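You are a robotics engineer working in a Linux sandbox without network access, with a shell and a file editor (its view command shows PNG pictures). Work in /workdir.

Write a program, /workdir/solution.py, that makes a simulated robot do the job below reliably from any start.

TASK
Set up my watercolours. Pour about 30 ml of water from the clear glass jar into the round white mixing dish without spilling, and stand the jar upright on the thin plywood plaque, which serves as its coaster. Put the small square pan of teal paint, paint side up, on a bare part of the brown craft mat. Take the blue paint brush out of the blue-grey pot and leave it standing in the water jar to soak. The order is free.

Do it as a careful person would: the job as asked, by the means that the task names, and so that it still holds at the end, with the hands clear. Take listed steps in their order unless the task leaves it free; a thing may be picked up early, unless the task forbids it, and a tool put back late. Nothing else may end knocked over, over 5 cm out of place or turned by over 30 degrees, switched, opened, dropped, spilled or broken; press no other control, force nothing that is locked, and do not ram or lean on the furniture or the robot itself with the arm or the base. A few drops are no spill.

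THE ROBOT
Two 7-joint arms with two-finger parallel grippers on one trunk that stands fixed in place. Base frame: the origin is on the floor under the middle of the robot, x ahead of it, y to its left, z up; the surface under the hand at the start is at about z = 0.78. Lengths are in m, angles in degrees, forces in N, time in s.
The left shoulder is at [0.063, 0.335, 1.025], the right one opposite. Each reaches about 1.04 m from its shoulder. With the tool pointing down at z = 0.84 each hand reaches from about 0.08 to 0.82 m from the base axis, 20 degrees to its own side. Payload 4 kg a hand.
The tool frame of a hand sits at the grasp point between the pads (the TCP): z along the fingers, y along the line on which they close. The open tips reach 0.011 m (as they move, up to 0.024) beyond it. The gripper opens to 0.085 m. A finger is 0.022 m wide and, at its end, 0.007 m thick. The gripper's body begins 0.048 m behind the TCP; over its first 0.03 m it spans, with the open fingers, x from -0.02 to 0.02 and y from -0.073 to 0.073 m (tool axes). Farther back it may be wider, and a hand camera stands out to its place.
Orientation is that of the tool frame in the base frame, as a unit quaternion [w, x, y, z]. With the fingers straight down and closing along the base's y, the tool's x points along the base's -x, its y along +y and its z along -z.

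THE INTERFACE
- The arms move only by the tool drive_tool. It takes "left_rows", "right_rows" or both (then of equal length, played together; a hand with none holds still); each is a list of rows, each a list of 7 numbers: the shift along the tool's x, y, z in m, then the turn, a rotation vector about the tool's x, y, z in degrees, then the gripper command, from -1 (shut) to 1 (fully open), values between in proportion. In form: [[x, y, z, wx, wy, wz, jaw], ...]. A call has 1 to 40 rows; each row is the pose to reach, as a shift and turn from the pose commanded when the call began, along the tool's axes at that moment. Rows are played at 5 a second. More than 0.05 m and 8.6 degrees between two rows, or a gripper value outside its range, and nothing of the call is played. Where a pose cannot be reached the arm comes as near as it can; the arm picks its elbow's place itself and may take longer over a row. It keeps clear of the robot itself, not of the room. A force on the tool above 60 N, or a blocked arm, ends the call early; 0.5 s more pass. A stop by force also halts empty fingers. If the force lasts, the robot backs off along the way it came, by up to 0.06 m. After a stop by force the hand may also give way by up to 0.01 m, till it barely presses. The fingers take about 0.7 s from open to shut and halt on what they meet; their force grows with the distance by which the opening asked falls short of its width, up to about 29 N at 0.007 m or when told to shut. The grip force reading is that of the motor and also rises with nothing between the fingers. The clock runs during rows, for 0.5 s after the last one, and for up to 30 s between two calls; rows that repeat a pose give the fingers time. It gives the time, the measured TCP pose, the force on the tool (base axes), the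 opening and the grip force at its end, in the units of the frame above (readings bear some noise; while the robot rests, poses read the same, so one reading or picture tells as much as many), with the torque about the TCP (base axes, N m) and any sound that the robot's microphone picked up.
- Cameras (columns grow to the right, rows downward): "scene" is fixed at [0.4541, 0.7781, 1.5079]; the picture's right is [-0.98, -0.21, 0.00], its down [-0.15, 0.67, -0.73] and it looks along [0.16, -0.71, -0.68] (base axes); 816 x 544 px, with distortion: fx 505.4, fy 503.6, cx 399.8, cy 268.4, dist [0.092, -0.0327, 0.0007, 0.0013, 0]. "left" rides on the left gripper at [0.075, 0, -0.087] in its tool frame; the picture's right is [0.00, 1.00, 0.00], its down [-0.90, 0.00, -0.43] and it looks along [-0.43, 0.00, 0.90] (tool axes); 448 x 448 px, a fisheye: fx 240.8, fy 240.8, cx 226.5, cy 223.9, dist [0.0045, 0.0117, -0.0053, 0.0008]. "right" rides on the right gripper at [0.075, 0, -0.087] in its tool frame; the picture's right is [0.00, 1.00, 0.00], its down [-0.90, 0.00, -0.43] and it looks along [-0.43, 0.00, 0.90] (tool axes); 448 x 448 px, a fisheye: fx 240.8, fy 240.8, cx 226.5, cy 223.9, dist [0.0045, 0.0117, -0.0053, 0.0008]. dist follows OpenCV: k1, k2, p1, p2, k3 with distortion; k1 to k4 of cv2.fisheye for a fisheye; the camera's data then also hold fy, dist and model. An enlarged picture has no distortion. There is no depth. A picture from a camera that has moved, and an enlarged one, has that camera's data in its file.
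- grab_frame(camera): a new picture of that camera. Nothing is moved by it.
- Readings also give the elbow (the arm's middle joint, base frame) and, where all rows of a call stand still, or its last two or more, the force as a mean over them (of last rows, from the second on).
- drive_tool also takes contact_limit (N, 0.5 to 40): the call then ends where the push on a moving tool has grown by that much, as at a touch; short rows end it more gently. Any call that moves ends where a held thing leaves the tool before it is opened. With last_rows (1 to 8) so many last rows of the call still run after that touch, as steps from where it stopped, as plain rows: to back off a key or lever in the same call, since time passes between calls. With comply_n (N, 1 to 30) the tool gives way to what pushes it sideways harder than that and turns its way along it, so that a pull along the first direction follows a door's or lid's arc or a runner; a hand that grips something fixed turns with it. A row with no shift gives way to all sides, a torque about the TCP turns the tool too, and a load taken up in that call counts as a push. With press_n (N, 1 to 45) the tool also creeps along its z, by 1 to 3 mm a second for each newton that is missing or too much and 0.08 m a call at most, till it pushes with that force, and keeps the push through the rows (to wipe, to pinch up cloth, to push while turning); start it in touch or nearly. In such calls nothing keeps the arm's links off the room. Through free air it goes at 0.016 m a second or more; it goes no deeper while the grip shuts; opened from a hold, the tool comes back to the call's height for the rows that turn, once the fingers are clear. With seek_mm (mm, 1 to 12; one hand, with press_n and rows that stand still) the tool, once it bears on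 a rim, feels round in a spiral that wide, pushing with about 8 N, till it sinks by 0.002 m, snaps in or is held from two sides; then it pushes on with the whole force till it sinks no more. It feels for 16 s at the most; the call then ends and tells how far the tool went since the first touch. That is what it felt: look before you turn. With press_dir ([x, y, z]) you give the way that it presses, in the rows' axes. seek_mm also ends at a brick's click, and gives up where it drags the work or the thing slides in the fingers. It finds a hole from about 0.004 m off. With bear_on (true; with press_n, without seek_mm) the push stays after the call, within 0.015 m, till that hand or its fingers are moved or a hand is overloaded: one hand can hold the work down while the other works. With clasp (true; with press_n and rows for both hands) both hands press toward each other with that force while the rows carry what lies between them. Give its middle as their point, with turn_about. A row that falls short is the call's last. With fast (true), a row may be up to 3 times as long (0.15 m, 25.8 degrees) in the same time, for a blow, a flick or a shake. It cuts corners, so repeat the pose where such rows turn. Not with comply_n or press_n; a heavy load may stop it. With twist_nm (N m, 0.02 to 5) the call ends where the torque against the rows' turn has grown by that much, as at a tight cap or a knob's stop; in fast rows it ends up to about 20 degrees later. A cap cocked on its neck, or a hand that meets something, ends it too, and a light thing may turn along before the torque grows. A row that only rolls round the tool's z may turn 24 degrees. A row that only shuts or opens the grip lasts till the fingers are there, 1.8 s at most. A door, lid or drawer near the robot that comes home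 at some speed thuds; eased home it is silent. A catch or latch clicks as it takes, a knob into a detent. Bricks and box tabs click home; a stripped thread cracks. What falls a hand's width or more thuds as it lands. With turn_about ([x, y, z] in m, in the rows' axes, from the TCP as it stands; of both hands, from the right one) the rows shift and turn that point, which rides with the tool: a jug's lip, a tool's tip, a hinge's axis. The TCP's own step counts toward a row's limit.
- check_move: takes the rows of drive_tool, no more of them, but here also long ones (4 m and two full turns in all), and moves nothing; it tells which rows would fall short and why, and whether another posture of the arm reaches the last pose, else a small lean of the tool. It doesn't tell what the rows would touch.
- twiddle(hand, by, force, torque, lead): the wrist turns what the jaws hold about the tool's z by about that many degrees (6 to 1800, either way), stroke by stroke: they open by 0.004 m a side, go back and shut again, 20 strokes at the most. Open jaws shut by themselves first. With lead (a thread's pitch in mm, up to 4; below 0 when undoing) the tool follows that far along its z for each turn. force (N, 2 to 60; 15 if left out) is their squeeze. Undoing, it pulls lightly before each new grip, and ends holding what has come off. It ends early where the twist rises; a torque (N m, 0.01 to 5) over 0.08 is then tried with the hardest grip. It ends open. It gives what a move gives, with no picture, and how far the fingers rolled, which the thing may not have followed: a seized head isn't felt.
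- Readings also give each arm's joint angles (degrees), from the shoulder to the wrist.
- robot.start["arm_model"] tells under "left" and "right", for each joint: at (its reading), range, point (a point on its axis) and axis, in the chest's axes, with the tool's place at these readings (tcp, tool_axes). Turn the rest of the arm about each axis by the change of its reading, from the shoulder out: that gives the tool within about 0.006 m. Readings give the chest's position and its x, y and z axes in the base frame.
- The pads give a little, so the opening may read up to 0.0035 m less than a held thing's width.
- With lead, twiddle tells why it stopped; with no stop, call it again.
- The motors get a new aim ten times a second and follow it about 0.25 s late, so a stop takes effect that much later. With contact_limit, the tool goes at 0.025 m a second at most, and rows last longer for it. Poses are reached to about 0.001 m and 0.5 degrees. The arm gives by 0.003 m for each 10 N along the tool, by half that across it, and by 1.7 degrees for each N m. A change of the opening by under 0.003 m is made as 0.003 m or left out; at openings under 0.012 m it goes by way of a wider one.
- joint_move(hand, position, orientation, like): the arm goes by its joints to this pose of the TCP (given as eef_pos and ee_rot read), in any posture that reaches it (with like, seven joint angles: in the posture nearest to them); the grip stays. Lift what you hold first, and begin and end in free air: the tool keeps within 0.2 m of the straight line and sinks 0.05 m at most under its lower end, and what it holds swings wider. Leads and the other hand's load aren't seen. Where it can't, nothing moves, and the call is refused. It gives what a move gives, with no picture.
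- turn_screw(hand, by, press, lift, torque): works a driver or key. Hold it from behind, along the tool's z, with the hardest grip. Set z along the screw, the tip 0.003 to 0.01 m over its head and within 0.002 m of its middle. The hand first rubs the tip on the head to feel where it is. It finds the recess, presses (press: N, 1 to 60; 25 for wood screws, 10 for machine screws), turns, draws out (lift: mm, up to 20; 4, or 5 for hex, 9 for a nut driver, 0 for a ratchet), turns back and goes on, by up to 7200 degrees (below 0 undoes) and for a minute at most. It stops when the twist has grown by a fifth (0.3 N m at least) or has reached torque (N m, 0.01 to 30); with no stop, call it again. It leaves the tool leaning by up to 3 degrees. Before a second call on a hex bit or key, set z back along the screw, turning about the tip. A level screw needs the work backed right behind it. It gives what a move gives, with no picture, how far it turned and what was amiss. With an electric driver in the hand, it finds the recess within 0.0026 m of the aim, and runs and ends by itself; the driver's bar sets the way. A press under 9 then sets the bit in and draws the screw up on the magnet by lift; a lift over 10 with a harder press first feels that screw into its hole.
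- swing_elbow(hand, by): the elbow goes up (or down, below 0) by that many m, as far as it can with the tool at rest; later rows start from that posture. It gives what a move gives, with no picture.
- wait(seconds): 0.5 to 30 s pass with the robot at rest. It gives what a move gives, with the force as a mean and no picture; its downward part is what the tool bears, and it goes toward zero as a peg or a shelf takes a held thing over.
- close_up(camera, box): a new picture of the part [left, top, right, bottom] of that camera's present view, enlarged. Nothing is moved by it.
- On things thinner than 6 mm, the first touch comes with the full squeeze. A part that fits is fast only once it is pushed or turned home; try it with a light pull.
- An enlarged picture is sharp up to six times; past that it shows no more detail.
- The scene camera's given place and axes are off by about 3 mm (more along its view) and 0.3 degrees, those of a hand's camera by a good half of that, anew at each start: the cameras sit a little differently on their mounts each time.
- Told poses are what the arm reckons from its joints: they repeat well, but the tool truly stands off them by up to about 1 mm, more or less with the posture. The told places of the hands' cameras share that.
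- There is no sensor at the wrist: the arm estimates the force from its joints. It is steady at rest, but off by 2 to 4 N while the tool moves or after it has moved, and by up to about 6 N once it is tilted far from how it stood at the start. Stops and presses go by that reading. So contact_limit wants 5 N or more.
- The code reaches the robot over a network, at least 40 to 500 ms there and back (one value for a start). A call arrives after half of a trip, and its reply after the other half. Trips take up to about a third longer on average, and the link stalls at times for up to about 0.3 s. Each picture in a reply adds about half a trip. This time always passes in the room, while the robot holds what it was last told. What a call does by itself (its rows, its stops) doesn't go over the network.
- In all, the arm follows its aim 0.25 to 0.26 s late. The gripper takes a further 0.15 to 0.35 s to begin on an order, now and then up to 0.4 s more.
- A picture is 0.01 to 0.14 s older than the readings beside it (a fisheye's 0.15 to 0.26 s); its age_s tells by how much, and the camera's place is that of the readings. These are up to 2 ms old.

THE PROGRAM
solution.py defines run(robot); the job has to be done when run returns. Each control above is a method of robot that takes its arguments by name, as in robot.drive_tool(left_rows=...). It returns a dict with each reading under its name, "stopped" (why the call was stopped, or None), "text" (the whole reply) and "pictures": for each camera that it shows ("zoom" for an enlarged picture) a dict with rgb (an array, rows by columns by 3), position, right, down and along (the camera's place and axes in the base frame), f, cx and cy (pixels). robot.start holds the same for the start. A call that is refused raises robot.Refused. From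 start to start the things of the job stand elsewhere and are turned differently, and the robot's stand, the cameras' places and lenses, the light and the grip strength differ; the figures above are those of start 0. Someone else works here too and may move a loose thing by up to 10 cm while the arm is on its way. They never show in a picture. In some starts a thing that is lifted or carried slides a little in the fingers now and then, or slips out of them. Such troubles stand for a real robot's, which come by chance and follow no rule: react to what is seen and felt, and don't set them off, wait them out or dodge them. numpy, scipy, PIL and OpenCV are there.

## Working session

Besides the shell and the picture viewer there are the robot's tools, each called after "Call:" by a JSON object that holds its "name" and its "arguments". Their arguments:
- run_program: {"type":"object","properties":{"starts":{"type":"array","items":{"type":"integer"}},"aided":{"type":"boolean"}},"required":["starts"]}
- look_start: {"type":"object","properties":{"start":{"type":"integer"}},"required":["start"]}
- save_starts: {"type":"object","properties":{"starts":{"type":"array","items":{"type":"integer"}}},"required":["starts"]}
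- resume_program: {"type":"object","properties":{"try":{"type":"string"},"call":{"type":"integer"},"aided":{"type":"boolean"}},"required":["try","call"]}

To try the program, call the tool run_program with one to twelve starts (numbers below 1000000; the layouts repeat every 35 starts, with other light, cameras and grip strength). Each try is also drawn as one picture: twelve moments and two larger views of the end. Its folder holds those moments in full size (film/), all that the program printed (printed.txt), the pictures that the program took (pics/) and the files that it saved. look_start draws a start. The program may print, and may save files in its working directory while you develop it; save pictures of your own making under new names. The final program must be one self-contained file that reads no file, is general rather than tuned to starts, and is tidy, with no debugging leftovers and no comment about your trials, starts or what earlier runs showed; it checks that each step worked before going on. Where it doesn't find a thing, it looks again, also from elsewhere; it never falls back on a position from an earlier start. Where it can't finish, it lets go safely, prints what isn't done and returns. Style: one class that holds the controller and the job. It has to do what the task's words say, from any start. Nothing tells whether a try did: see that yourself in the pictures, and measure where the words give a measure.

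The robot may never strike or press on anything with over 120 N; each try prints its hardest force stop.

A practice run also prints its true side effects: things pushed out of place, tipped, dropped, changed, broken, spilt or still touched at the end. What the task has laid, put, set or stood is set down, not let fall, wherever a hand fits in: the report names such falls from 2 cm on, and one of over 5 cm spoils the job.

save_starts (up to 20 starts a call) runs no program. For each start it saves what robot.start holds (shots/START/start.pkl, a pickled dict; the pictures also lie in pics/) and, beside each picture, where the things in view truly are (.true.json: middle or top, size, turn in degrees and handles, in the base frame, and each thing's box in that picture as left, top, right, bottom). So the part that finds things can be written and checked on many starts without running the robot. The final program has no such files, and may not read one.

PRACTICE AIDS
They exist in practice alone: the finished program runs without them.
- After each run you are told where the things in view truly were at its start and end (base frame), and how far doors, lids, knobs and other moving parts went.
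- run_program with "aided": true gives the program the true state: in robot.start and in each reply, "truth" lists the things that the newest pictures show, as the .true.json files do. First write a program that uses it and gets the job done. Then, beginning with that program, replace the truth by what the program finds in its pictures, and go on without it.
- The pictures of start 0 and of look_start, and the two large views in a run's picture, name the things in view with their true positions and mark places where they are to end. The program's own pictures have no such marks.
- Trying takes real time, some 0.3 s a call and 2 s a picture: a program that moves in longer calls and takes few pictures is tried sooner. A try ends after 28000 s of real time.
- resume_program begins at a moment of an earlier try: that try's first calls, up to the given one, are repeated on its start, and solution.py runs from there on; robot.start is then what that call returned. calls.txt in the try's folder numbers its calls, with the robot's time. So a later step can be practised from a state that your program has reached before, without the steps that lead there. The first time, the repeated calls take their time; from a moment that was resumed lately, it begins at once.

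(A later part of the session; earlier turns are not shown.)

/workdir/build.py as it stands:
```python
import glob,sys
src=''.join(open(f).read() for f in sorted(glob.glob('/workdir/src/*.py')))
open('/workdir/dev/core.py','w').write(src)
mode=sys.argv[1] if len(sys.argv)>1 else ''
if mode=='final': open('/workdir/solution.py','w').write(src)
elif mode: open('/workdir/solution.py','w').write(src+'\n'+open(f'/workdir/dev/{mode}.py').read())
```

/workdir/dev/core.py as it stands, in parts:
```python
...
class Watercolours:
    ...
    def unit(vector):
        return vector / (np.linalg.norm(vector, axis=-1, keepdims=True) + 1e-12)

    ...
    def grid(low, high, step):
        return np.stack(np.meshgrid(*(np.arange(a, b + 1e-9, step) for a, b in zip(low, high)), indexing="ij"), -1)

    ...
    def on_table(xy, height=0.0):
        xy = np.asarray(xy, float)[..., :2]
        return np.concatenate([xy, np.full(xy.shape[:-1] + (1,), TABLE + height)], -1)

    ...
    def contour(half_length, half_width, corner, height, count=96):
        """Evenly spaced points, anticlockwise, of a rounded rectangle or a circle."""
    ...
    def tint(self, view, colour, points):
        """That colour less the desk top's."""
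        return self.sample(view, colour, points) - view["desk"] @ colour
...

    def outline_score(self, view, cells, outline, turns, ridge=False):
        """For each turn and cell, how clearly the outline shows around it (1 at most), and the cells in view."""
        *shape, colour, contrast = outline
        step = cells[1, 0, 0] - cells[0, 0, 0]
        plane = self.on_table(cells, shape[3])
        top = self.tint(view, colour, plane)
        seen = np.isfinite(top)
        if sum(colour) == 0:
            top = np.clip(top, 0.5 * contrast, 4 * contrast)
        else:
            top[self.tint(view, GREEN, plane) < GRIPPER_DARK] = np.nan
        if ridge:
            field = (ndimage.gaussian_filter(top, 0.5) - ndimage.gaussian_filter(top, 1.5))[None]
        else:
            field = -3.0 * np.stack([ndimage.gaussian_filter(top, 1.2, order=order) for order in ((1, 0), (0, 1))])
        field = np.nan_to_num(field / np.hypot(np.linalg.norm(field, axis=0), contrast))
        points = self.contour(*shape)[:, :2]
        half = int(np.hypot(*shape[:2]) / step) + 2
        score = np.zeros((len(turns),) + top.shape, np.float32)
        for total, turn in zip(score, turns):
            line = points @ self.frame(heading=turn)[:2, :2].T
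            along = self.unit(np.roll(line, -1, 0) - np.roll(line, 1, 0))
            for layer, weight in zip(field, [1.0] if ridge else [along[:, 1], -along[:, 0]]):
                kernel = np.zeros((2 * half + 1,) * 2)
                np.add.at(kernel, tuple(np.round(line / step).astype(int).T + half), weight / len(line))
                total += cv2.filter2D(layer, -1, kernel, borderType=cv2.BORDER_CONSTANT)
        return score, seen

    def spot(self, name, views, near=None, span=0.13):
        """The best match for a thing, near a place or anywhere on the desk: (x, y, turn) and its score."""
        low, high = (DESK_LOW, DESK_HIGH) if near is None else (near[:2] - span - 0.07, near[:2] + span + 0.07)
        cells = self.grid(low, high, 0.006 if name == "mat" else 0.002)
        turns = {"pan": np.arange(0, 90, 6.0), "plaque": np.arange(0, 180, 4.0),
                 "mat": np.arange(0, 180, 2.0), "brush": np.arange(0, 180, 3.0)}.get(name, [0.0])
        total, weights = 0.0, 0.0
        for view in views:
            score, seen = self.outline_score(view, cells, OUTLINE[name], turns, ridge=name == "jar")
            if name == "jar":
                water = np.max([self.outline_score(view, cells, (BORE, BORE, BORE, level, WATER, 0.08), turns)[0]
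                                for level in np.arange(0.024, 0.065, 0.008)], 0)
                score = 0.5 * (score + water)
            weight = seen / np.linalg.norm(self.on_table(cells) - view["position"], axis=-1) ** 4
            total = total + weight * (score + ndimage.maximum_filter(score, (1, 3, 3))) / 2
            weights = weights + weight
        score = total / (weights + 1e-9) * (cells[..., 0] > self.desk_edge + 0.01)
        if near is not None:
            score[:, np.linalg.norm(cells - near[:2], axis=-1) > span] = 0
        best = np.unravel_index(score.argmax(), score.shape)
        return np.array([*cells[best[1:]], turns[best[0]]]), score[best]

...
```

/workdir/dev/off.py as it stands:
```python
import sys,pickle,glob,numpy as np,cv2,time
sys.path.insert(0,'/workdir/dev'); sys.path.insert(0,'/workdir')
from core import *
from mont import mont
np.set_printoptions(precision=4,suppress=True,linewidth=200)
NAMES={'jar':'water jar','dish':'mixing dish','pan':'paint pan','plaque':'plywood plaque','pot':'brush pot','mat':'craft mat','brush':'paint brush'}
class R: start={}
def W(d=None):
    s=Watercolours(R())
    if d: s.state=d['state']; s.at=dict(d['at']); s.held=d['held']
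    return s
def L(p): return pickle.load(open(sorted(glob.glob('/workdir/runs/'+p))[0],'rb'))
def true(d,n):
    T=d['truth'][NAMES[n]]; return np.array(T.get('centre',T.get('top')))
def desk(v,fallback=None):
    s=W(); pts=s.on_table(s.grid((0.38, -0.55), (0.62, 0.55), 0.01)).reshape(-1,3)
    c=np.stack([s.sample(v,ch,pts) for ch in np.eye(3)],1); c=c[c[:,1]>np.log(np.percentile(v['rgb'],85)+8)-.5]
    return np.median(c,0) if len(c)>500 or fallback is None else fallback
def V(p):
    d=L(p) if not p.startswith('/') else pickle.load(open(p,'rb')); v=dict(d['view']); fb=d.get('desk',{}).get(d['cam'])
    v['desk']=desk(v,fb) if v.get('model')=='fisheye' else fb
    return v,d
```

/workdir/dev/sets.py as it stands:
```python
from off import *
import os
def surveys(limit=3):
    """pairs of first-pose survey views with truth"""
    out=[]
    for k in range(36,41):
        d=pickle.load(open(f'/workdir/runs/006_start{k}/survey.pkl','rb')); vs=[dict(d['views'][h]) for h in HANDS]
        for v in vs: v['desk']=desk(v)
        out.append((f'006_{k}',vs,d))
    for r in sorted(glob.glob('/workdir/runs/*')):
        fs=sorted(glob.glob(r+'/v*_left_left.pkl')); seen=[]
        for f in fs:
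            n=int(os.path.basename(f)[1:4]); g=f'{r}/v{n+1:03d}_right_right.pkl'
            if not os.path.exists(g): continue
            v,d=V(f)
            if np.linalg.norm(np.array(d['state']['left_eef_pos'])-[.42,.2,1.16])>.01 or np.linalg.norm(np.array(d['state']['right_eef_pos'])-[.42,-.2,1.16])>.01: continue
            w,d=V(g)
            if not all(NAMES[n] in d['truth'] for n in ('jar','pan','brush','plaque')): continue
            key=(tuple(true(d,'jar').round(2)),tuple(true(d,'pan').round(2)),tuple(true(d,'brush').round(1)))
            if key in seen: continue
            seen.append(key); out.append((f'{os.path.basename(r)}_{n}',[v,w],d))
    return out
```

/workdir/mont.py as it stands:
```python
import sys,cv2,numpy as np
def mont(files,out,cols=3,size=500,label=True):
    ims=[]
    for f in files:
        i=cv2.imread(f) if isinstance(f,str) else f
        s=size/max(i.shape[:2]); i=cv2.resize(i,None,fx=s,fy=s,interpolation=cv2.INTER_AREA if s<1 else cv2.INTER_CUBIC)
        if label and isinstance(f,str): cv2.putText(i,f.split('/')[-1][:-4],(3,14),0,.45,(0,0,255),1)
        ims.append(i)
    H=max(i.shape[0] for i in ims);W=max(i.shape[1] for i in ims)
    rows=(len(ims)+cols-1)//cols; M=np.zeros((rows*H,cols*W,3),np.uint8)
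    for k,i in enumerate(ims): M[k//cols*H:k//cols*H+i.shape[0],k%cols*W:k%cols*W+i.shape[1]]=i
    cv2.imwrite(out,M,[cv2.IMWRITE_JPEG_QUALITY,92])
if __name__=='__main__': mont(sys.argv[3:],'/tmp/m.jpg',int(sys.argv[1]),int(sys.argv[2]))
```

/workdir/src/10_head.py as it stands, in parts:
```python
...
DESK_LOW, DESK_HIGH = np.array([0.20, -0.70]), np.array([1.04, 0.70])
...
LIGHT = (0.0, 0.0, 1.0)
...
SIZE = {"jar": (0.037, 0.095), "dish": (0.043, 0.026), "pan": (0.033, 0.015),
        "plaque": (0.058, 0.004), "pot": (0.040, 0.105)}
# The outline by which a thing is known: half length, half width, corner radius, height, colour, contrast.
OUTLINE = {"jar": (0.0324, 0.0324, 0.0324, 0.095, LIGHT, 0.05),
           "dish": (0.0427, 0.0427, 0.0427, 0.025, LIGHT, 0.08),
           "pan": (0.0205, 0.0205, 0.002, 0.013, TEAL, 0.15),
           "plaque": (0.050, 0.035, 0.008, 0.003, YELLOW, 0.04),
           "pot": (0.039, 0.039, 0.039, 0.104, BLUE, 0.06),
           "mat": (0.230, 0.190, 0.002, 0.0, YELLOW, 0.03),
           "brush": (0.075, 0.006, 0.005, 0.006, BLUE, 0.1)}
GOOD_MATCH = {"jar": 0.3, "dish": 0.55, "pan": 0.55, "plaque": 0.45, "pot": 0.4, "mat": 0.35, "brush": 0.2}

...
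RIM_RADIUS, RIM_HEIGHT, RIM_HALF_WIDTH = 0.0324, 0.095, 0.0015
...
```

```bash
cd /workdir && cat src/60_job.py
```

```text
    # ---- taking and leaving things ----

    def holding(self):
        hand, name, _ = self.held
        return HOLDING[name][0] < self.width(hand) < HOLDING[name][1]

    def check_hold(self):
        if not self.holding():
            raise RuntimeError(f"the {self.held[1]} is not in the fingers")

    def take(self, hand, name, grasp, pose):
        """Go the last bit to a grasp and shut the fingers on the thing that is at the pose."""
        self.glide(hand, grasp, step=0.005, contact_limit=12)
        self.held = hand, name, np.linalg.inv(grasp) @ pose
        self.grip(hand, -1.0)
        self.check_hold()

    def release(self, hand):
        """Open the fingers and draw them straight back."""
        self.grip(hand, CLEAR_JAW[self.held[1]])
        self.held = None
        self.glide(hand, self.backed(self.pose(hand), 0.075), step=0.02)
        self.jaw[hand] = 1.0

    def refresh(self):
        """See with both hands whether someone has moved any of the things that stand on the desk."""
        views = [self.look(hand) for hand in HANDS]
        for name in sorted(SIZE.keys() & self.at.keys()):
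            if self.held and name == self.held[1]:
                continue
            place, score = max((self.spot(name, [view], self.at[name]) for view in views), key=lambda found: found[1])
            self.note("refresh", name, place, score)
            shift = place[:2] - self.at[name][:2]
            if score > GOOD_MATCH[name] + 0.1 and np.linalg.norm(shift) > 0.012:
                self.at[name] = place
                if name == self.brush_in:
                    self.brush[:2, 3] += shift

    def carry(self, hand, options, onward=0.0, ignore=(), **pace):
        """Carry what the hand holds, as low as it can go, to the best of some options; tells which."""
        _, name, pose = self.held
        hull = self.hull(pose, HULL[name])
        costs = self.option_costs(hand, options, hull, [name, *ignore]) + self.crowding(options[:, 0], hull, [name]) + onward
        best, legs = self.choose(hand, options, costs, hull, [name], (0.0, 0.012, 0.03, 0.06))
        self.glide(hand, *legs, step=0.022, turn=5.0)
        self.check_hold()
        return best

    def set_aside(self, hand):
        """Stand the held jar or pan on the nearest free part of the desk."""
        _, name, pose = self.held
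        now = self.pose(hand) @ pose
        spots = now[:2, 3] + self.grid((-0.12, -0.12), (0.12, 0.12), 0.02).reshape(-1, 2)
        spots = spots[spots[:, 0] > self.desk_edge + 0.06]
        stands = self.frame(self.on_table(spots), self.heading_of(now)) @ np.linalg.inv(pose)
        costs = 10 * np.linalg.norm(spots - now[:2, 3], axis=1)
        for other in SIZE.keys() & self.at.keys() - {name}:
            costs += 200 * np.maximum(SIZE[other][0] + 0.07 - np.linalg.norm(spots - self.at[other][:2], axis=1), 0)
        options = np.stack([self.raised(stands, 0.018), stands, self.backed(stands, 0.075)], 1)
        self.lower(hand, stands[self.carry(hand, options, costs)])

    def let_go(self):
        """After a mishap, put down what is still held and free the hand."""
        if self.held is None:
            return
        hand, name, _ = self.held
        if self.holding() and name == "brush":
            self.dip_brush(hand, "pot")
        elif self.holding():
            self.set_aside(hand)
        self.release(hand)

    # ---- the paint pan ----

    def pan_grasps(self):
        headings = (self.at["pan"][2] + np.arange(0, 360, 90) + 180) % 360 - 180
        grasps = self.tool(self.on_table(self.at["pan"], PAN_GRIP_HEIGHT), headings)
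        return np.stack([self.raised(grasps, 0.11), grasps], 1)

    def pan_places(self):
        """Poses that put the pan on bare mat, and a cost that favours much bare mat around it."""
        spots = self.grid(DESK_LOW, DESK_HIGH, 0.008).reshape(-1, 2)
        room = self.read_chart(self.bare_mat, spots)
        if room.max() < 0.034:
            raise RuntimeError("no bare part of the mat is large enough")
        roomy = room > min(room.max() - 0.006, 0.05)
        spots, room = np.repeat(spots[roomy], 4, 0), np.repeat(room[roomy], 4)
        headings = self.at["mat"][2] + 90.0 * np.arange(len(spots))
        places = self.tool(self.on_table(spots, PAN_GRIP_HEIGHT), headings)
        return np.stack([self.raised(places, 0.018), places], 1), 150 * (room.max() - room)

    def place_pan(self):
        places, cramped = self.pan_places()
        hand = self.best_hand(lambda hand: self.option_costs(hand, self.pan_grasps(), ignore=["pan"]).min()
                              + self.option_costs(hand, places, ignore=["pan"]).min())
        self.make_room(hand)
        for _ in range(4):
            grasps = self.pan_grasps()
            best, legs = self.choose(hand, grasps, self.option_costs(hand, grasps, ignore=["pan"]))
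            self.glide(hand, *legs)
            if self.locate("pan", hand) > 0.015:
                continue
            grasp = min(self.pan_grasps()[:, 1], key=lambda pose: np.abs(pose - grasps[best, 1]).sum())
            self.glide(hand, self.raised(grasp, 0.04))
            if self.locate("pan", hand) < 0.008:
                break
        else:
            raise RuntimeError("the pan doesn't stay in one place")
        self.take(hand, "pan", grasp, grasp @ np.linalg.inv(self.tool(PAN_GRIP_HEIGHT * UP)))
        self.glide(hand, self.raised(grasp, 0.018), step=0.01)
        self.refresh()
        place = places[self.carry(hand, places, cramped), 1]
        self.lower(hand, place)
        self.pan_goal = place[:2, 3]
        self.release(hand)

    # ---- the jar ----

    def jar_grip(self):
        """The tool's pose in the jar's frame, as it is meant to be."""
        return self.backed(self.tool(JAR_GRIP_HEIGHT * UP, 0.0, JAR_LEAN), 0.002)

    def jar_grasps(self, place):
        """For each heading: where the hand looks at a jar standing at a place, and where it grips it."""
        grasps = self.frame(self.on_table(place), HEADINGS) @ self.jar_grip()
        return np.stack([self.raised(self.backed(grasps, 0.1), 0.025), grasps], 1)

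    def pouring(self, heading, tilt):
        """The jar's pose at a tilt: it tips over its heel beside the dish till the lip is over the dish's middle."""
        t, radius = np.radians(tilt), SIZE["jar"][0]
        lip_ahead = RIM_HEIGHT * np.sin(t) - (radius - RIM_RADIUS) * np.cos(t)
        heel = np.minimum(-SIZE["dish"][0] - 0.017, LIP_BEYOND - lip_ahead)
        foot = np.stack([heel - radius * np.cos(t), 0 * t, HEEL_HEIGHT + radius * np.sin(t)], -1)
        return self.frame(self.on_table(self.at["dish"]), heading) @ self.frame(foot, 0.0, tilt)

    def pour_options(self, grip):
        return self.pouring(HEADINGS[:, None], np.array([0.0, 25.0, 50.0, 76.0])) @ grip

    @staticmethod
    def tilt_that_keeps(content):
        """The tilt at which that many ml stay in the jar."""
        tilts = np.arange(25.0, 90.0, 0.25)
        t = np.radians(tilts)[:, None]
        height = np.arange(FLOOR, RIM_HEIGHT, 0.0005) + 0.00025
        radius = np.interp(height, [SHOULDER, RIM_HEIGHT], [BORE, MOUTH])
        dry = np.clip((MOUTH - ((RIM_HEIGHT - height) * np.cos(t) + HEAD) / np.sin(t)) / radius, -1, 1)
        kept = (radius ** 2 * (np.arccos(dry) - dry * np.sqrt(1 - dry ** 2))).sum(1) * 0.0005 * 1e6
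        return np.interp(content, kept[::-1], tilts[::-1])

    def take_jar(self, hand, onward):
        """Find the jar from close by, grip it and lift it a little; gives its content."""
        for _ in range(4):
            grasps = self.jar_grasps(self.at["jar"])
            best, legs = self.choose(hand, grasps, self.option_costs(hand, grasps, ignore=["jar"]) + onward)
            self.glide(hand, *legs)
            place, score = self.spot("jar", [self.look(hand)], self.at["jar"])
            self.note("near", "jar", place, score)
            if score < GOOD_MATCH["jar"]:
                raise RuntimeError("the jar is not where it was")
            moved, self.at["jar"] = np.linalg.norm(place[:2] - self.at["jar"][:2]), place
            if moved < 0.02:
                break
        else:
            raise RuntimeError("the jar doesn't stay in one place")
        jar, _ = self.gauge_jar(hand, self.frame(self.on_table(place), HEADINGS[best]), standing=True)
        self.glide(hand, self.backed(self.jar_grasps(jar[:2, 3])[best, 1], 0.06), step=0.015)
        jar, _ = self.gauge_jar(hand, self.frame(self.on_table(jar[:2, 3]), HEADINGS[best]), standing=True)
        grasp = self.jar_grasps(jar[:2, 3])[best, 1]
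        self.take(hand, "jar", grasp, grasp @ np.linalg.inv(self.jar_grip()))
        self.glide(hand, self.raised(grasp, 0.018), step=0.006)
        return self.check_jar(hand)

    def check_jar(self, hand):
        """See how the upright jar sits in the fingers now; gives its content."""
        self.check_hold()
        jar, content = self.gauge_jar(hand, self.pose(hand) @ self.held[2])
        self.held = hand, "jar", np.linalg.inv(self.pose(hand)) @ jar
        return content

    def tip_jar(self, hand, heading, start, end):
        self.glide(hand, self.pouring(heading, np.linspace(start, end, 16)) @ np.linalg.inv(self.held[2]), step=0.012, turn=3.0)

    def ready_to_pour(self, hand):
        """With the jar tilted short of pouring: whether it still sits as it did, over the dish."""
        expected = self.pose(hand) @ self.held[2]
        jar, _ = self.gauge_jar(hand, expected, upright=False)
        place, score = self.spot("dish", [self.look(hand)], self.at["dish"])
        self.note("near", "dish", place, score)
        self.note("ready", np.linalg.inv(self.backed(expected, -RIM_HEIGHT)) @ self.backed(jar, -RIM_HEIGHT))
        dish_moved = score > GOOD_MATCH["dish"] and np.linalg.norm(place[:2] - self.at["dish"][:2]) > 0.012
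        return self.near(self.backed(jar, -RIM_HEIGHT), self.backed(expected, -RIM_HEIGHT), 0.003, 2.5) and not dish_moved

    def pour(self, hand, onward):
        """Pour, read the level in the upright jar, and pour again while too little has gone into the dish."""
        for _ in range(7):
            self.refresh()
            heading = HEADINGS[self.carry(hand, self.pour_options(np.linalg.inv(self.held[2])), onward, ["dish"])]
            self.check_jar(hand)
            if not self.near(np.linalg.inv(self.held[2]), self.jar_grip(), 0.013, 14.0):
                raise RuntimeError("the jar has slid too far in the fingers to pour from")
            if self.locate("dish", hand) > 0.015:
                continue
            self.note("prepour", hand, heading, self.first_ml)
            tilts = self.tilt_that_keeps(self.first_ml - WANTED_ML) + self.more_tilt + POUR_TILTS
            self.tip_jar(hand, heading, 0.0, tilts[0])
            try:
                if not self.ready_to_pour(hand):
                    continue
                self.poured = WANTED_ML
                self.play(hand, list(self.pouring(heading, tilts) @ np.linalg.inv(self.held[2])))
            finally:
                if self.holding():
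                    self.tip_jar(hand, heading, self.tilt_of(self.pose(hand) @ self.held[2]), 0.0)
                    self.call("wait", seconds=2.0)
                content = self.check_jar(hand)
            self.poured = self.first_ml - content
            self.note("poured", hand, self.poured)
            if self.poured > ENOUGH_ML:
                return
            self.more_tilt += (WANTED_ML - self.poured - 4.5) / 5.7
        raise RuntimeError("the pouring doesn't come off")

    def stand_options(self):
        """For each heading: the jar just above the plaque, standing on it, and the hand drawn back from it."""
        stands = self.frame(self.on_table(self.at["plaque"], SIZE["plaque"][1]), HEADINGS) @ np.linalg.inv(self.held[2])
        return np.stack([self.raised(stands, 0.021), stands, self.backed(stands, 0.075)], 1)

    def stand_jar(self, hand):
        self.refresh()
        for _ in range(4):
            best = self.carry(hand, self.stand_options(), ignore=["plaque"])
            self.check_jar(hand)
            place, score = self.spot("plaque", [self.look(each) for each in HANDS], self.at["plaque"])
            self.note("near", "plaque", place, score)
            if score < 0.8 * GOOD_MATCH["plaque"]:
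                raise RuntimeError("the plaque is not where it was")
            moved = np.linalg.norm(place[:2] - self.at["plaque"][:2])
            self.at["plaque"] = place if moved > 0.007 else (place + self.at["plaque"]) / 2
            if moved < 0.015:
                break
        else:
            raise RuntimeError("the plaque doesn't stay in one place")
        self.lower(hand, self.stand_options()[best, 1])
        self.release(hand)

    def handle_jar(self):
        """Pour if that is still to do, then stand the jar on the plaque."""
        def stages(hand):
            """The least cost of what follows the grasp and the pour, for each heading they might have."""
            swing = np.abs(HEADINGS[:, None] - HEADINGS) / 110
            stand = self.option_costs(hand, self.jar_grasps(self.at["plaque"]), ignore=["jar", "plaque"])
            if not to_pour:
                return (swing + stand).min(1), None
            after_pour = (swing + np.minimum(stand, 8 + stand / 100)).min(1)
            pour = self.option_costs(hand, self.pour_options(self.jar_grip()), ignore=["jar", "dish"])
            return (swing + pour + after_pour).min(1), after_pour

        to_pour = self.poured <= ENOUGH_ML
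        hand = self.best_hand(lambda hand: np.min(
            self.option_costs(hand, self.jar_grasps(self.at["jar"]), ignore=["jar"]) + stages(hand)[0]))
        after_grasp, after_pour = stages(hand)
        self.make_room(hand)
        content = self.take_jar(hand, after_grasp - after_grasp.min())
        if self.first_ml is None:
            self.first_ml = content
        if to_pour:
            self.pour(hand, after_pour - after_pour.min())
        self.stand_jar(hand)

    # ---- the brush ----

    def brush_grasps(self):
        """Ways to take the brush by its handle: where the hand looks at it, grips it and has it lifted clear."""
        if self.brush_in:
            rolls, angles = self.grid((-180, -45), (170, -25), 10.0).reshape(-1, 2).T
            grasps = self.brush @ self.tool(BRUSH_GRIP * UP, rolls, angles)
        else:
            point, axis = self.apply(self.brush, BRUSH_GRIP * UP), self.brush[:3, 2]
            point[2] = max(point[2] + 0.012, TABLE + 0.0255)
            grasps = self.tool(point, np.degrees(np.arctan2(axis[1], axis[0]))[None])
        return np.stack([self.backed(grasps, 0.1), grasps, self.raised(grasps, 0.122)], 1)

    def dip_options(self, vessel, grip):
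        """For each heading: the brush leaning a little, over the vessel's mouth, entering it, and on its floor."""
        aside, floor, tilt = BRUSH_REST[vessel]
        turned = self.frame(heading=-self.heading_of(grip)) @ grip
        towards = self.frame(self.on_table(self.at[vessel]), np.arange(-180, 180, 10.0))
        tips = (-0.006, 0.0, 0.13), (-0.006, 0.0, 0.095), (-0.65 * aside, 0.0, floor + 0.004)
        return np.concatenate([towards[:, None] @ self.frame(tips, 0.0, tilt - 9) @ self.frame(heading=roll) @ turned
                               for roll in np.arange(0, 360, 45.0)])

    def check_brush(self, hand):
        """See how the brush sits in the fingers now."""
        self.check_hold()
        brush = self.pose(hand) @ self.held[2]
        views = [self.zoom(each, self.apply(brush, 0.1 * UP), 0.11) for each in HANDS]
        brush, score = self.fit_brush(views, brush, (0.004, 0.001, 0.004, 1.0, 5.0, 1.0), self.pose(hand))
        self.note("brush", "hand", brush, score)
        if score > GOOD_MATCH["brush"]:
            self.held = hand, "brush", np.linalg.inv(self.pose(hand)) @ brush

    def dip_brush(self, hand, vessel):
        """Stand the held brush in a vessel, bristles down."""
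        for _ in range(4):
            best = self.carry(hand, self.dip_options(vessel, np.linalg.inv(self.held[2])), ignore=[vessel])
            place, score = self.spot(vessel, [self.look(each) for each in HANDS], self.at[vessel])
            self.note("near", vessel, place, score)
            if score < 0.8 * GOOD_MATCH[vessel]:
                raise RuntimeError(f"the {vessel} is not where it was")
            self.check_brush(hand)
            if np.linalg.norm(place[:2] - self.at[vessel][:2]) < 0.008:
                break
            self.at[vessel] = place
        else:
            raise RuntimeError(f"the {vessel} doesn't stay in one place")
        over, entering, down = self.dip_options(vessel, np.linalg.inv(self.held[2]))[best]
        self.glide(hand, over, step=0.015)
        stopped = self.play(hand, self.paced([over, entering, down], 0.005, 5.0), contact_limit=9)
        self.check_hold()
        if stopped and self.pose(hand)[2, 3] > down[2, 3] + 0.018:
            self.glide(hand, over, step=0.015)
            raise RuntimeError(f"the brush met something on its way into the {vessel}")

    def soak_brush(self):
        def costs(hand):
            grasps = self.brush_grasps()
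            dips = [self.option_costs(hand, self.dip_options("jar", grip), ignore=["jar", "brush"]).min()
                    for grip in np.linalg.inv(self.brush) @ grasps[:1, 1]]
            return self.option_costs(hand, grasps, ignore=["brush"]) + dips[0]

        hand = self.best_hand(lambda hand: costs(hand).min())
        self.make_room(hand)
        self.jaw[hand] = CLEAR_JAW["brush"]
        for _ in range(4):
            grasps = self.brush_grasps()
            best, legs = self.choose(hand, grasps, costs(hand))
            self.glide(hand, *legs)
            name = self.brush_in or "brush"
            self.at[name], score = self.spot(name, [self.look(each) for each in HANDS], self.at[name])
            self.note("near", name, self.at[name], score)
            middle = self.on_table(self.at[name], 0.14 if self.brush_in else 0.0)
            self.brush, score = self.sight_brush([self.zoom(each, middle, 0.11) for each in HANDS], self.brush_in)
            if score < GOOD_MATCH["brush"]:
                raise RuntimeError("the brush is not where it was")
            look, grasp, lifted = min(self.brush_grasps(), key=lambda option: np.abs(option - grasps[best]).sum())
            if self.near(grasp, grasps[best, 1], 0.015, 12.0):
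                break
        else:
            raise RuntimeError("the brush doesn't stay in one place")
        self.glide(hand, self.backed(grasp, 0.06), step=0.02)
        self.take(hand, "brush", grasp, self.brush)
        self.brush = self.brush_in = None
        self.glide(hand, lifted, step=0.012)
        self.check_brush(hand)
        self.dip_brush(hand, "jar")
        self.release(hand)

    # ---- the job ----

    def open_steps(self):
        """What the last survey leaves to do: each step's wording, the things that it needs and its method."""
        def there(name, goal, distance):
            return name in self.seen and goal is not None and np.linalg.norm(self.at[name][:2] - goal[:2]) < distance

        steps = []
        if not there("pan", self.pan_goal, 0.018):
            steps.append(("the paint pan is not on the mat", {"pan", "mat"}, self.place_pan))
        if self.poured <= ENOUGH_ML:
            steps.append(("the water is not poured", {"jar", "dish", "plaque"}, self.handle_jar))
        elif not there("jar", self.at.get("plaque"), 0.012):
            steps.append(("the jar is not on its coaster", {"jar", "plaque"}, self.handle_jar))
        if "brush" not in self.seen or self.brush_in != "jar":
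            steps.append(("the brush is not in the jar", {"brush", "jar"}, self.soak_brush))
        return steps

    def run(self):
        tries = collections.Counter()
        for _ in range(20):
            try:
                self.let_go()
                self.survey()
                due = [step for _, needs, step in self.open_steps() if needs <= self.seen and tries[step] < 5]
                if not due:
                    break
                tries[due[0]] += 1
                self.note("step", due[0].__name__)
                due[0]()
                self.unable = dict.fromkeys(HANDS, 0)
            except (RuntimeError, self.robot.Refused) as trouble:
                print(f"Trouble: {trouble}.")
                self.note("TROUBLE", str(trouble))
        left = [wording for wording, _, _ in self.open_steps()]
        print(f"Not done: {'; '.join(left)}." if left else f"Done; {self.poured:.0f} ml went into the dish.")


def run(robot):
    Watercolours(robot).run()
```

```bash
cd /workdir && cat /tmp/a.py; cat py vw.py dev/full.py; ls runs; ls runs/018_start36 | head -100
```

```text
from sets import *
def ring(s,v,cells,gap,contrast,sig,colour=LIGHT,cnt=40):
    top=s.tint(v,colour,s.on_table(cells,RIM_HEIGHT)); seen=np.isfinite(top); step=.002
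    top=ndimage.gaussian_filter(top,sig).astype(np.float32)
    def sh(o): return cv2.warpAffine(top,np.float32([[1,0,o[1]/step],[0,1,o[0]/step]]),top.shape[::-1],flags=cv2.INTER_LINEAR|cv2.WARP_INVERSE_MAP,borderValue=np.nan)
    tot=0
    for a in np.arange(cnt)*2*np.pi/cnt:
        u=np.array([np.cos(a),np.sin(a)])
        x=np.nan_to_num(sh(RIM_RADIUS*u)-np.maximum(sh((RIM_RADIUS-gap)*u),sh((RIM_RADIUS+gap)*u)))
        tot=tot+np.clip(x/contrast,0,1)
    return tot/cnt,seen
P=[(.004,.04,.01),(.004,.02,.6),(.005,.04,.6),(.004,.04,.6)]
print(P)
for name,vs,d in surveys():
    if name[:3] in('007',): continue
    s=W(); t=true(d,'jar'); cells=s.grid(DESK_LOW,DESK_HIGH,.002); near=np.linalg.norm(cells-t[:2],axis=-1)
    o=[]; t0=time.time()
    for p in P:
        R=wt=0; each=[]
        for v in vs:
            r,seen=ring(s,v,cells,*p)
            k=seen/np.linalg.norm(s.on_table(cells)-v['position'],axis=-1)**4
            R=R+k*(r+ndimage.maximum_filter(r,3))/2; wt=wt+k; each.append(r[near<.008].max())
        sc=R/(wt+1e-9); o.append(f'{sc[near<.008].max():.2f}/{sc[near>.03].max():.2f}')
    print(name,*o,np.round(each,2),cells[near>.03][sc[near>.03].argmax()],round(time.time()-t0,1))
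#!/bin/bash
PYTHONPATH=$PYTHONPATH:/workdir/dev:/workdir exec python3 "$@"
import sys,pickle,cv2,numpy as np
from mont import mont
ims=[]
for f in sys.argv[3:]:
    d=pickle.load(open(f,'rb')); i=np.ascontiguousarray(d['view']['rgb'][...,::-1])
    s=int(sys.argv[2])/max(i.shape[:2]); i=cv2.resize(i,None,fx=s,fy=s,interpolation=cv2.INTER_CUBIC if s>1 else cv2.INTER_AREA)
    cv2.putText(i,f.split('/')[-2][:3]+' '+f.split('/')[-1][:-4],(3,14),0,.45,(0,0,255),1); ims.append(i)
mont(ims,'/tmp/m.jpg',int(sys.argv[1]),int(sys.argv[2]))
exec(open('/workdir/dev/spy.py').read())
class Dev(Spy):
    def note(s,kind,*a):
        super().note(kind,*a)
        if kind=='step' or kind=='prepour': s.save(a=a)
def run(robot):
    s=Dev(robot); s.run(); s.p('end',s.poured,[w for w,_,_ in s.open_steps()])
    if 'dish' in s.at: s.zoom('left',s.on_table(s.at['dish']),.13)
003_start0
004_start0
005_start0
006_start36
006_start37
006_start38
006_start39
006_start40
006_start41
007_start0
008_start0
009_start0
010_start0
010_start37
010_start38
011_start38
012_start38
013_start38
014_start38
015_start38
016_start38
017_start38
018_start36
018_start39
calls.txt
ck010.pkl
ck036.pkl
ck053.pkl
ck080.pkl
ck097.pkl
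ck114.pkl
ck131.pkl
ck148.pkl
ck180.pkl
ck226.pkl
ck280.pkl
ck312.pkl
film
film.png
log.txt
pics
printed.txt
solution.py
v005_left_left.pkl
v006_right_right.pkl
v007_left_zoom.pkl
v008_right_zoom.pkl
v009_left_zoom.pkl
v010_right_zoom.pkl
v014_left_left.pkl
v016_left_left.pkl
v020_left_left.pkl
v021_right_right.pkl
v031_left_left.pkl
v032_right_right.pkl
v033_left_zoom.pkl
v034_right_zoom.pkl
v035_left_zoom.pkl
v036_right_zoom.pkl
v040_left_left.pkl
v041_left_zoom.pkl
v043_left_zoom.pkl
v047_left_zoom.pkl
v048_left_left.pkl
v049_right_right.pkl
v052_left_zoom.pkl
v053_left_left.pkl
v055_left_zoom.pkl
v056_left_left.pkl
v060_left_zoom.pkl
v061_left_left.pkl
v062_right_right.pkl
v065_left_zoom.pkl
v066_left_left.pkl
v067_right_right.pkl
v075_left_left.pkl
v076_right_right.pkl
v077_left_zoom.pkl
v078_right_zoom.pkl
v079_left_zoom.pkl
v080_right_zoom.pkl
v084_left_left.pkl
v087_left_left.pkl
v088_left_zoom.pkl
v092_left_left.pkl
v093_right_right.pkl
v094_left_zoom.pkl
v095_right_zoom.pkl
v096_left_zoom.pkl
v097_right_zoom.pkl
v101_left_left.pkl
v104_left_left.pkl
v105_left_zoom.pkl
v109_left_left.pkl
v110_right_right.pkl
v111_left_zoom.pkl
v112_right_zoom.pkl
v113_left_zoom.pkl
v114_right_zoom.pkl
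v118_left_left.pkl
v121_left_left.pkl
v122_left_zoom.pkl
v126_left_left.pkl
v127_right_right.pkl
v128_left_zoom.pkl
v129_right_zoom.pkl
v130_left_zoom.pkl
v131_right_zoom.pkl
v135_left_left.pkl
v138_left_left.pkl
v139_left_zoom.pkl
v143_left_left.pkl
v144_right_right.pkl
v145_left_zoom.pkl
v146_right_zoom.pkl
v147_left_zoom.pkl
v148_right_zoom.pkl
v152_left_left.pkl
v153_right_right.pkl
v154_left_zoom.pkl
v155_right_zoom.pkl
v160_left_zoom.pkl
v161_right_zoom.pkl
v164_left_left.pkl
```

```bash
cd /workdir && python3 vw.py 2 750 runs/018_start36/v075_left_left.pkl runs/018_start36/v076_right_right.pkl
```

```text
(no output)
```

View /tmp/m.jpg

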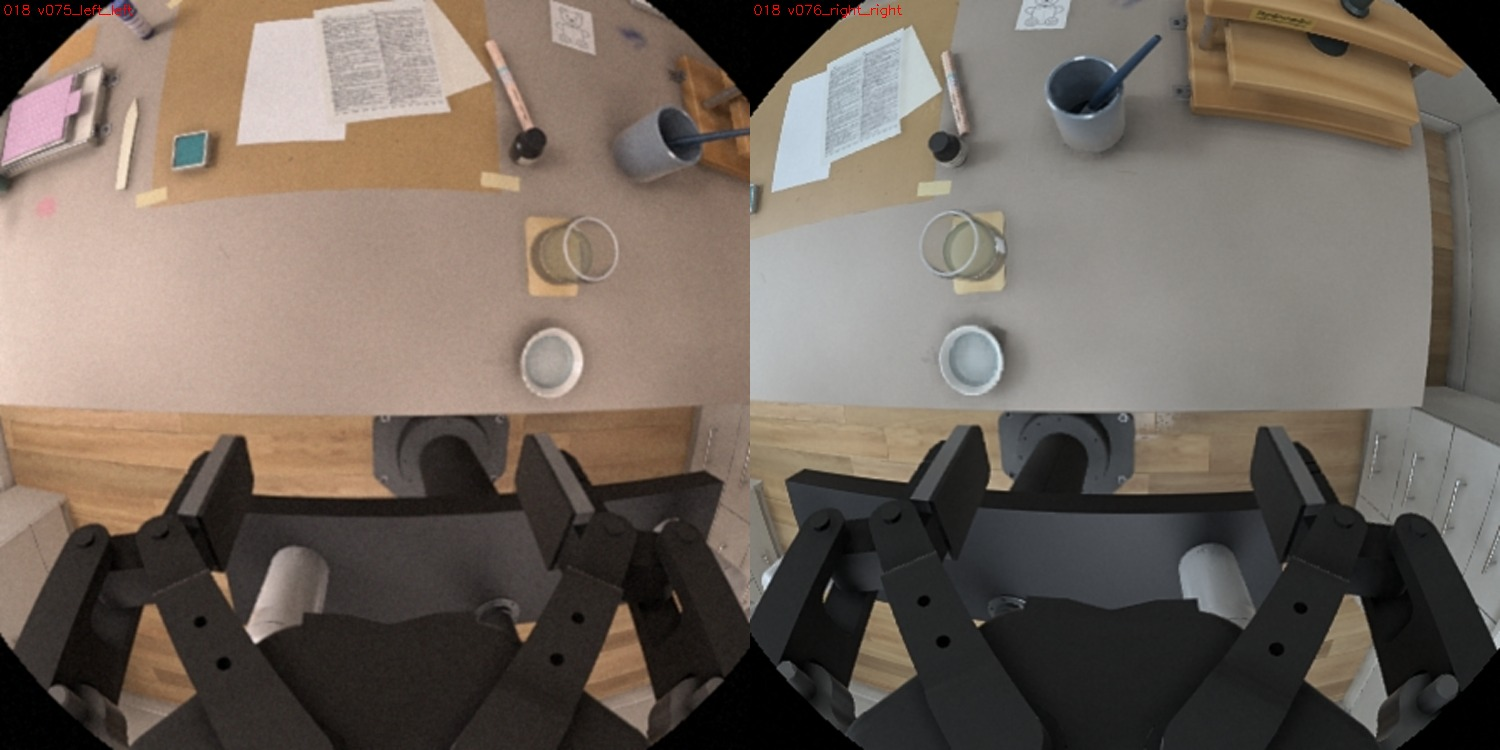

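```bash
cd /workdir && cat > /tmp/a.py <<'E'
from sets import *
def ring(s,v,cells,gap,contrast,cnt=40):
    top=s.tint(v,LIGHT,s.on_table(cells,RIM_HEIGHT)).astype(np.float32); seen=np.isfinite(top); step=.002
    def sh(o): return cv2.warpAffine(top,np.float32([[1,0,o[1]/step],[0,1,o[0]/step]]),top.shape[::-1],flags=cv2.INTER_LINEAR|cv2.WARP_INVERSE_MAP,borderValue=np.nan)
    tot=0
    for a in np.arange(cnt)*2*np.pi/cnt:
        u=np.array([np.cos(a),np.sin(a)])
        x=np.nan_to_num(sh(RIM_RADIUS*u)-np.maximum(sh((RIM_RADIUS-gap)*u),sh((RIM_RADIUS+gap)*u)))
        tot=tot+np.clip(x/contrast,0,1)
    return tot/cnt,seen
if __name__=='__main__':
  for name,vs,d in surveys():
    if name[:3] in('007',): continue
    s=W(); t=true(d,'jar'); cells=s.grid(DESK_LOW,DESK_HIGH,.002); near=np.linalg.norm(cells-t[:2],axis=-1)
    rs=[ring(s,v,cells,.004,.04) for v in vs]; o=[]
    for pw,mf in((4,5),(2,5),(0,5),(0,7)):
        R=wt=0
        for v,(r,seen) in zip(vs,rs):
            k=seen/np.linalg.norm(s.on_table(cells)-v['position'],axis=-1)**pw
            R=R+k*(r+3*ndimage.maximum_filter(r,mf))/4; wt=wt+k
        sc=R/(wt+1e-9); o.append(f'{sc[near<.008].max():.2f}/{sc[near>.03].max():.2f}')
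    print(name,*o,[round(float(r[near<.008].max()),2) for r,_ in rs],cells[near>.03][sc[near>.03].argmax()],(cells[np.unravel_index(sc.argmax(),sc.shape)]-t[:2]).round(3))
E
time ./py /tmp/a.py
```

```text
006_36 0.89/0.45 0.87/0.42 0.86/0.40 0.87/0.40 [0.98, 0.96] [ 0.406 -0.046] [0.004 0.005]
006_37 0.91/0.52 0.90/0.46 0.87/0.39 0.87/0.40 [0.97, 0.95] [0.5   0.102] [0.004 0.003]
006_38 0.90/0.49 0.89/0.42 0.89/0.35 0.89/0.35 [1.0, 0.95] [0.404 0.142] [0.002 0.   ]
006_39 0.75/0.37 0.75/0.37 0.74/0.36 0.79/0.39 [1.0, 0.71] [ 0.708 -0.148] [0.    0.006]
006_40 0.88/0.42 0.88/0.40 0.86/0.37 0.86/0.37 [1.0, 0.8] [0.432 0.048] [ 0.003 -0.002]
010_start0_3 0.94/0.59 0.95/0.54 0.95/0.49 0.95/0.49 [1.0, 0.91] [0.558 0.04 ] [0.001 0.002]
010_start0_49 1.00/0.70 1.00/0.64 1.00/0.58 1.00/0.58 [0.0, 1.0] [0.558 0.1  ] [ 0.    -0.001]
010_start37_4 0.94/0.58 0.92/0.53 0.90/0.48 0.90/0.48 [0.95, 1.0] [0.508 0.09 ] [0.002 0.001]
010_start37_50 0.99/0.64 0.99/0.59 0.99/0.54 0.99/0.54 [0.44, 0.99] [0.508 0.092] [0.003 0.002]
010_start38_3 0.95/0.54 0.96/0.48 0.96/0.43 0.96/0.43 [1.0, 1.0] [0.412 0.13 ] [0.002 0.002]
010_start38_49 0.98/0.70 0.98/0.63 0.98/0.55 0.98/0.56 [0.0, 0.98] [0.412 0.13 ] [0.002 0.   ]
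017_start38_49 1.00/0.68 1.00/0.61 1.00/0.54 1.00/0.54 [0.0, 1.0] [0.412 0.13 ] [0.002 0.   ]
017_start38_86 0.95/0.64 0.95/0.58 0.95/0.51 0.95/0.51 [0.0, 0.95] [0.412 0.13 ] [0.002 0.   ]
018_start36_5 0.91/0.57 0.89/0.55 0.88/0.53 0.90/0.54 [1.0, 1.0] [ 0.414 -0.034] [0.004 0.005]
018_start36_31 0.90/0.57 0.89/0.55 0.87/0.53 0.89/0.54 [0.98, 1.0] [ 0.414 -0.034] [0.004 0.005]
018_start36_75 0.73/0.52 0.73/0.51 0.74/0.49 0.77/0.51 [1.0, 0.82] [0.41  0.022] [0.005 0.004]
018_start36_221 0.74/0.54 0.74/0.52 0.74/0.50 0.79/0.50 [1.0, 0.83] [ 0.414 -0.036] [0.005 0.004]
018_start39_4 0.90/0.51 0.89/0.48 0.89/0.44 0.89/0.45 [1.0, 0.97] [ 0.538 -0.06 ] [0.    0.004]
018_start39_35 0.90/0.42 0.90/0.42 0.90/0.41 0.90/0.42 [1.0, 0.99] [0.536 0.008] [0.    0.004]
018_start39_79 0.93/0.52 0.91/0.52 0.88/0.51 0.90/0.51 [1.0, 1.0] [0.536 0.008] [0.001 0.004]
real	0m8.449s
user	0m10.170s
sys	0m1.324s
```

```bash
cd /workdir && python3 - <<'E'
import re
p='src/40_find.py'; s=open(p).read()
s=s.replace('''    def outline_score(self, view, cells, outline, turns, ridge=False):''','''    def outline_score(self, view, cells, outline, turns):''')
s=s.replace('''        if ridge:
            field = (ndimage.gaussian_filter(top, 0.5) - ndimage.gaussian_filter(top, 1.5))[None]
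        else:
            field = -3.0 * np.stack([ndimage.gaussian_filter(top, 1.2, order=order) for order in ((1, 0), (0, 1))])
''','''        field = -3.0 * np.stack([ndimage.gaussian_filter(top, 1.2, order=order) for order in ((1, 0), (0, 1))])
''')
s=s.replace('''zip(field, [1.0] if ridge else [along[:, 1], -along[:, 0]])''','''zip(field, [along[:, 1], -along[:, 0]])''')
s=s.replace('''    def spot(self, name''','''    def rim_score(self, view, cells):
        """The same for the clear jar, which shows as a thin light ring, as the dish does at another height."""
        *shape, colour, contrast = OUTLINE["jar"]
        step, plane = cells[1, 0, 0] - cells[0, 0, 0], self.on_table(cells, RIM_HEIGHT)
        top = self.tint(view, colour, plane).astype(np.float32)
        seen, score = np.isfinite(top), 0.0
        for point in self.contour(*shape, count=40)[:, 1::-1]:
            inner, ring, outer = (cv2.warpAffine(top, np.column_stack([np.eye(2), -scale * point / step]),
                                                 top.shape[::-1], borderValue=np.nan) for scale in (0.875, 1.0, 1.125))
            score = score + np.clip(np.nan_to_num(ring - np.maximum(inner, outer)) / contrast, 0, 1) / 40
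        if "dish" in self.at:
            to_dish = self.unit(self.on_table(self.at["dish"], SIZE["dish"][1]) - view["position"])
            seen &= np.linalg.norm(np.cross(plane - view["position"], to_dish), axis=-1) > 0.014
        return (score * seen)[None], seen

    def spot(self, name''')
a=s.index('            score, seen = self.outline_score(view, cells, OUTLINE[name], turns, ridge')
b=s.index('            weights = weights + weight')
s=s[:a]+'''            score, seen = (self.rim_score(view, cells) if name == "jar"
                           else self.outline_score(view, cells, OUTLINE[name], turns))
            weight = seen / np.linalg.norm(self.on_table(cells) - view["position"], axis=-1) ** 4
            total = total + weight * np.mean([ndimage.maximum_filter(score, (1, size, size)) for size in (1, 3, 5)], 0)
'''+s[b:]
open(p,'w').write(s)
p='src/10_head.py'; s=open(p).read()
s=s.replace('0.095, LIGHT, 0.05)','0.095, LIGHT, 0.04)').replace('{"jar": 0.3,','{"jar": 0.5,')
open(p,'w').write(s)
E
python3 build.py; cat > /tmp/b.py <<'E'
from sets import *
import core
names=['dish','jar','mat','pan','plaque','pot']
print(names)
for name,vs,d in surveys():
    if name[:3] in('007',) or name[:3] in ('010','017') and int(name.split('_')[-1])>10: continue
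    s=W(); o=[]; s.desk_edge=.27; t0=time.time()
    for n in names:
        p,sc=s.spot(n,vs); s.at[n]=p; t=true(d,n)
        # best false: blank out via second search
        orig=np.ndarray.argmax
        cells=s.grid(DESK_LOW,DESK_HIGH,0.006 if n=='mat' else .002)
        turns = {"pan": np.arange(0, 90, 6.0), "plaque": np.arange(0, 180, 4.0),"mat": np.arange(0, 180, 2.0)}.get(n, [0.0])
        T=Wt=0
        for v in vs:
            r,seen=s.rim_score(v,cells) if n=='jar' else s.outline_score(v,cells,OUTLINE[n],turns)
            k=seen/np.linalg.norm(s.on_table(cells)-v['position'],axis=-1)**4
            T=T+k*np.mean([ndimage.maximum_filter(r,(1,z,z)) for z in (1,3,5)],0); Wt=Wt+k
        S=(T/(Wt+1e-9)*(cells[...,0]>.28)).max(0); far=np.linalg.norm(cells-t[:2],axis=-1)>(.06 if n=='mat' else .025)
        o.append(f'{sc:.2f}/{S[far].max():.2f}({np.linalg.norm(p[:2]-t[:2])*1000:.0f})')
    print(name.ljust(16),*o,round(time.time()-t0))
E
./py /tmp/b.py
```

```text
['dish', 'jar', 'mat', 'pan', 'plaque', 'pot']
006_36           0.91/0.42(4) 0.82/0.37(5) 0.59/0.39(2) 0.90/0.26(0) 0.83/0.54(4) 0.69/0.40(4) 15
006_37           0.85/0.60(5) 0.87/0.34(5) 0.65/0.39(3) 0.88/0.44(4) 0.85/0.51(4) 0.67/0.42(4) 14
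006_38           0.85/0.51(5) 0.85/0.34(3) 0.66/0.40(3) 0.88/0.45(3) 0.85/0.52(3) 0.67/0.39(2) 14
006_39           0.86/0.40(3) 0.67/0.36(4) 0.59/0.37(4) 0.88/0.28(3) 0.85/0.52(2) 0.59/0.34(2) 14
006_40           0.87/0.42(3) 0.88/0.35(4) 0.51/0.36(9) 0.89/0.27(5) 0.88/0.55(4) 0.65/0.36(5) 14
010_start0_3     0.94/0.51(4) 0.94/0.38(2) 0.47/0.32(6) 0.90/0.26(3) 0.85/0.53(2) 0.69/0.29(2) 14
010_start37_4    0.91/0.53(5) 0.90/0.31(5) 0.57/0.38(8) 0.89/0.33(4) 0.89/0.50(4) 0.76/0.38(4) 15
010_start38_3    0.89/0.43(5) 0.94/0.32(3) 0.57/0.38(8) 0.89/0.33(3) 0.89/0.50(3) 0.75/0.35(2) 15
018_start36_5    0.93/0.46(4) 0.82/0.33(5) 0.52/0.36(6) 0.78/0.27(0) 0.87/0.53(4) 0.75/0.30(2) 15
018_start36_31   0.93/0.43(4) 0.81/0.33(5) 0.52/0.39(6) 0.91/0.27(2) 0.87/0.54(4) 0.75/0.29(2) 15
018_start36_75   0.93/0.43(4) 0.55/0.33(2) 0.52/0.38(6) 0.90/0.26(2) 0.66/0.54(3) 0.75/0.29(2) 14
018_start36_221  0.93/0.47(4) 0.55/0.35(2) 0.52/0.38(6) 0.90/0.22(2) 0.65/0.54(4) 0.76/0.30(2) 14
018_start39_4    0.92/0.44(3) 0.80/0.32(2) 0.53/0.35(2) 0.89/0.25(3) 0.86/0.54(2) 0.69/0.27(2) 14
018_start39_35   0.91/0.46(3) 0.81/0.34(2) 0.53/0.38(2) 0.91/0.27(3) 0.86/0.55(2) 0.68/0.29(2) 15
018_start39_79   0.87/0.59(3) 0.87/0.37(3) 0.53/0.38(2) 0.92/0.26(3) 0.64/0.53(2) 0.70/0.25(2) 14
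```

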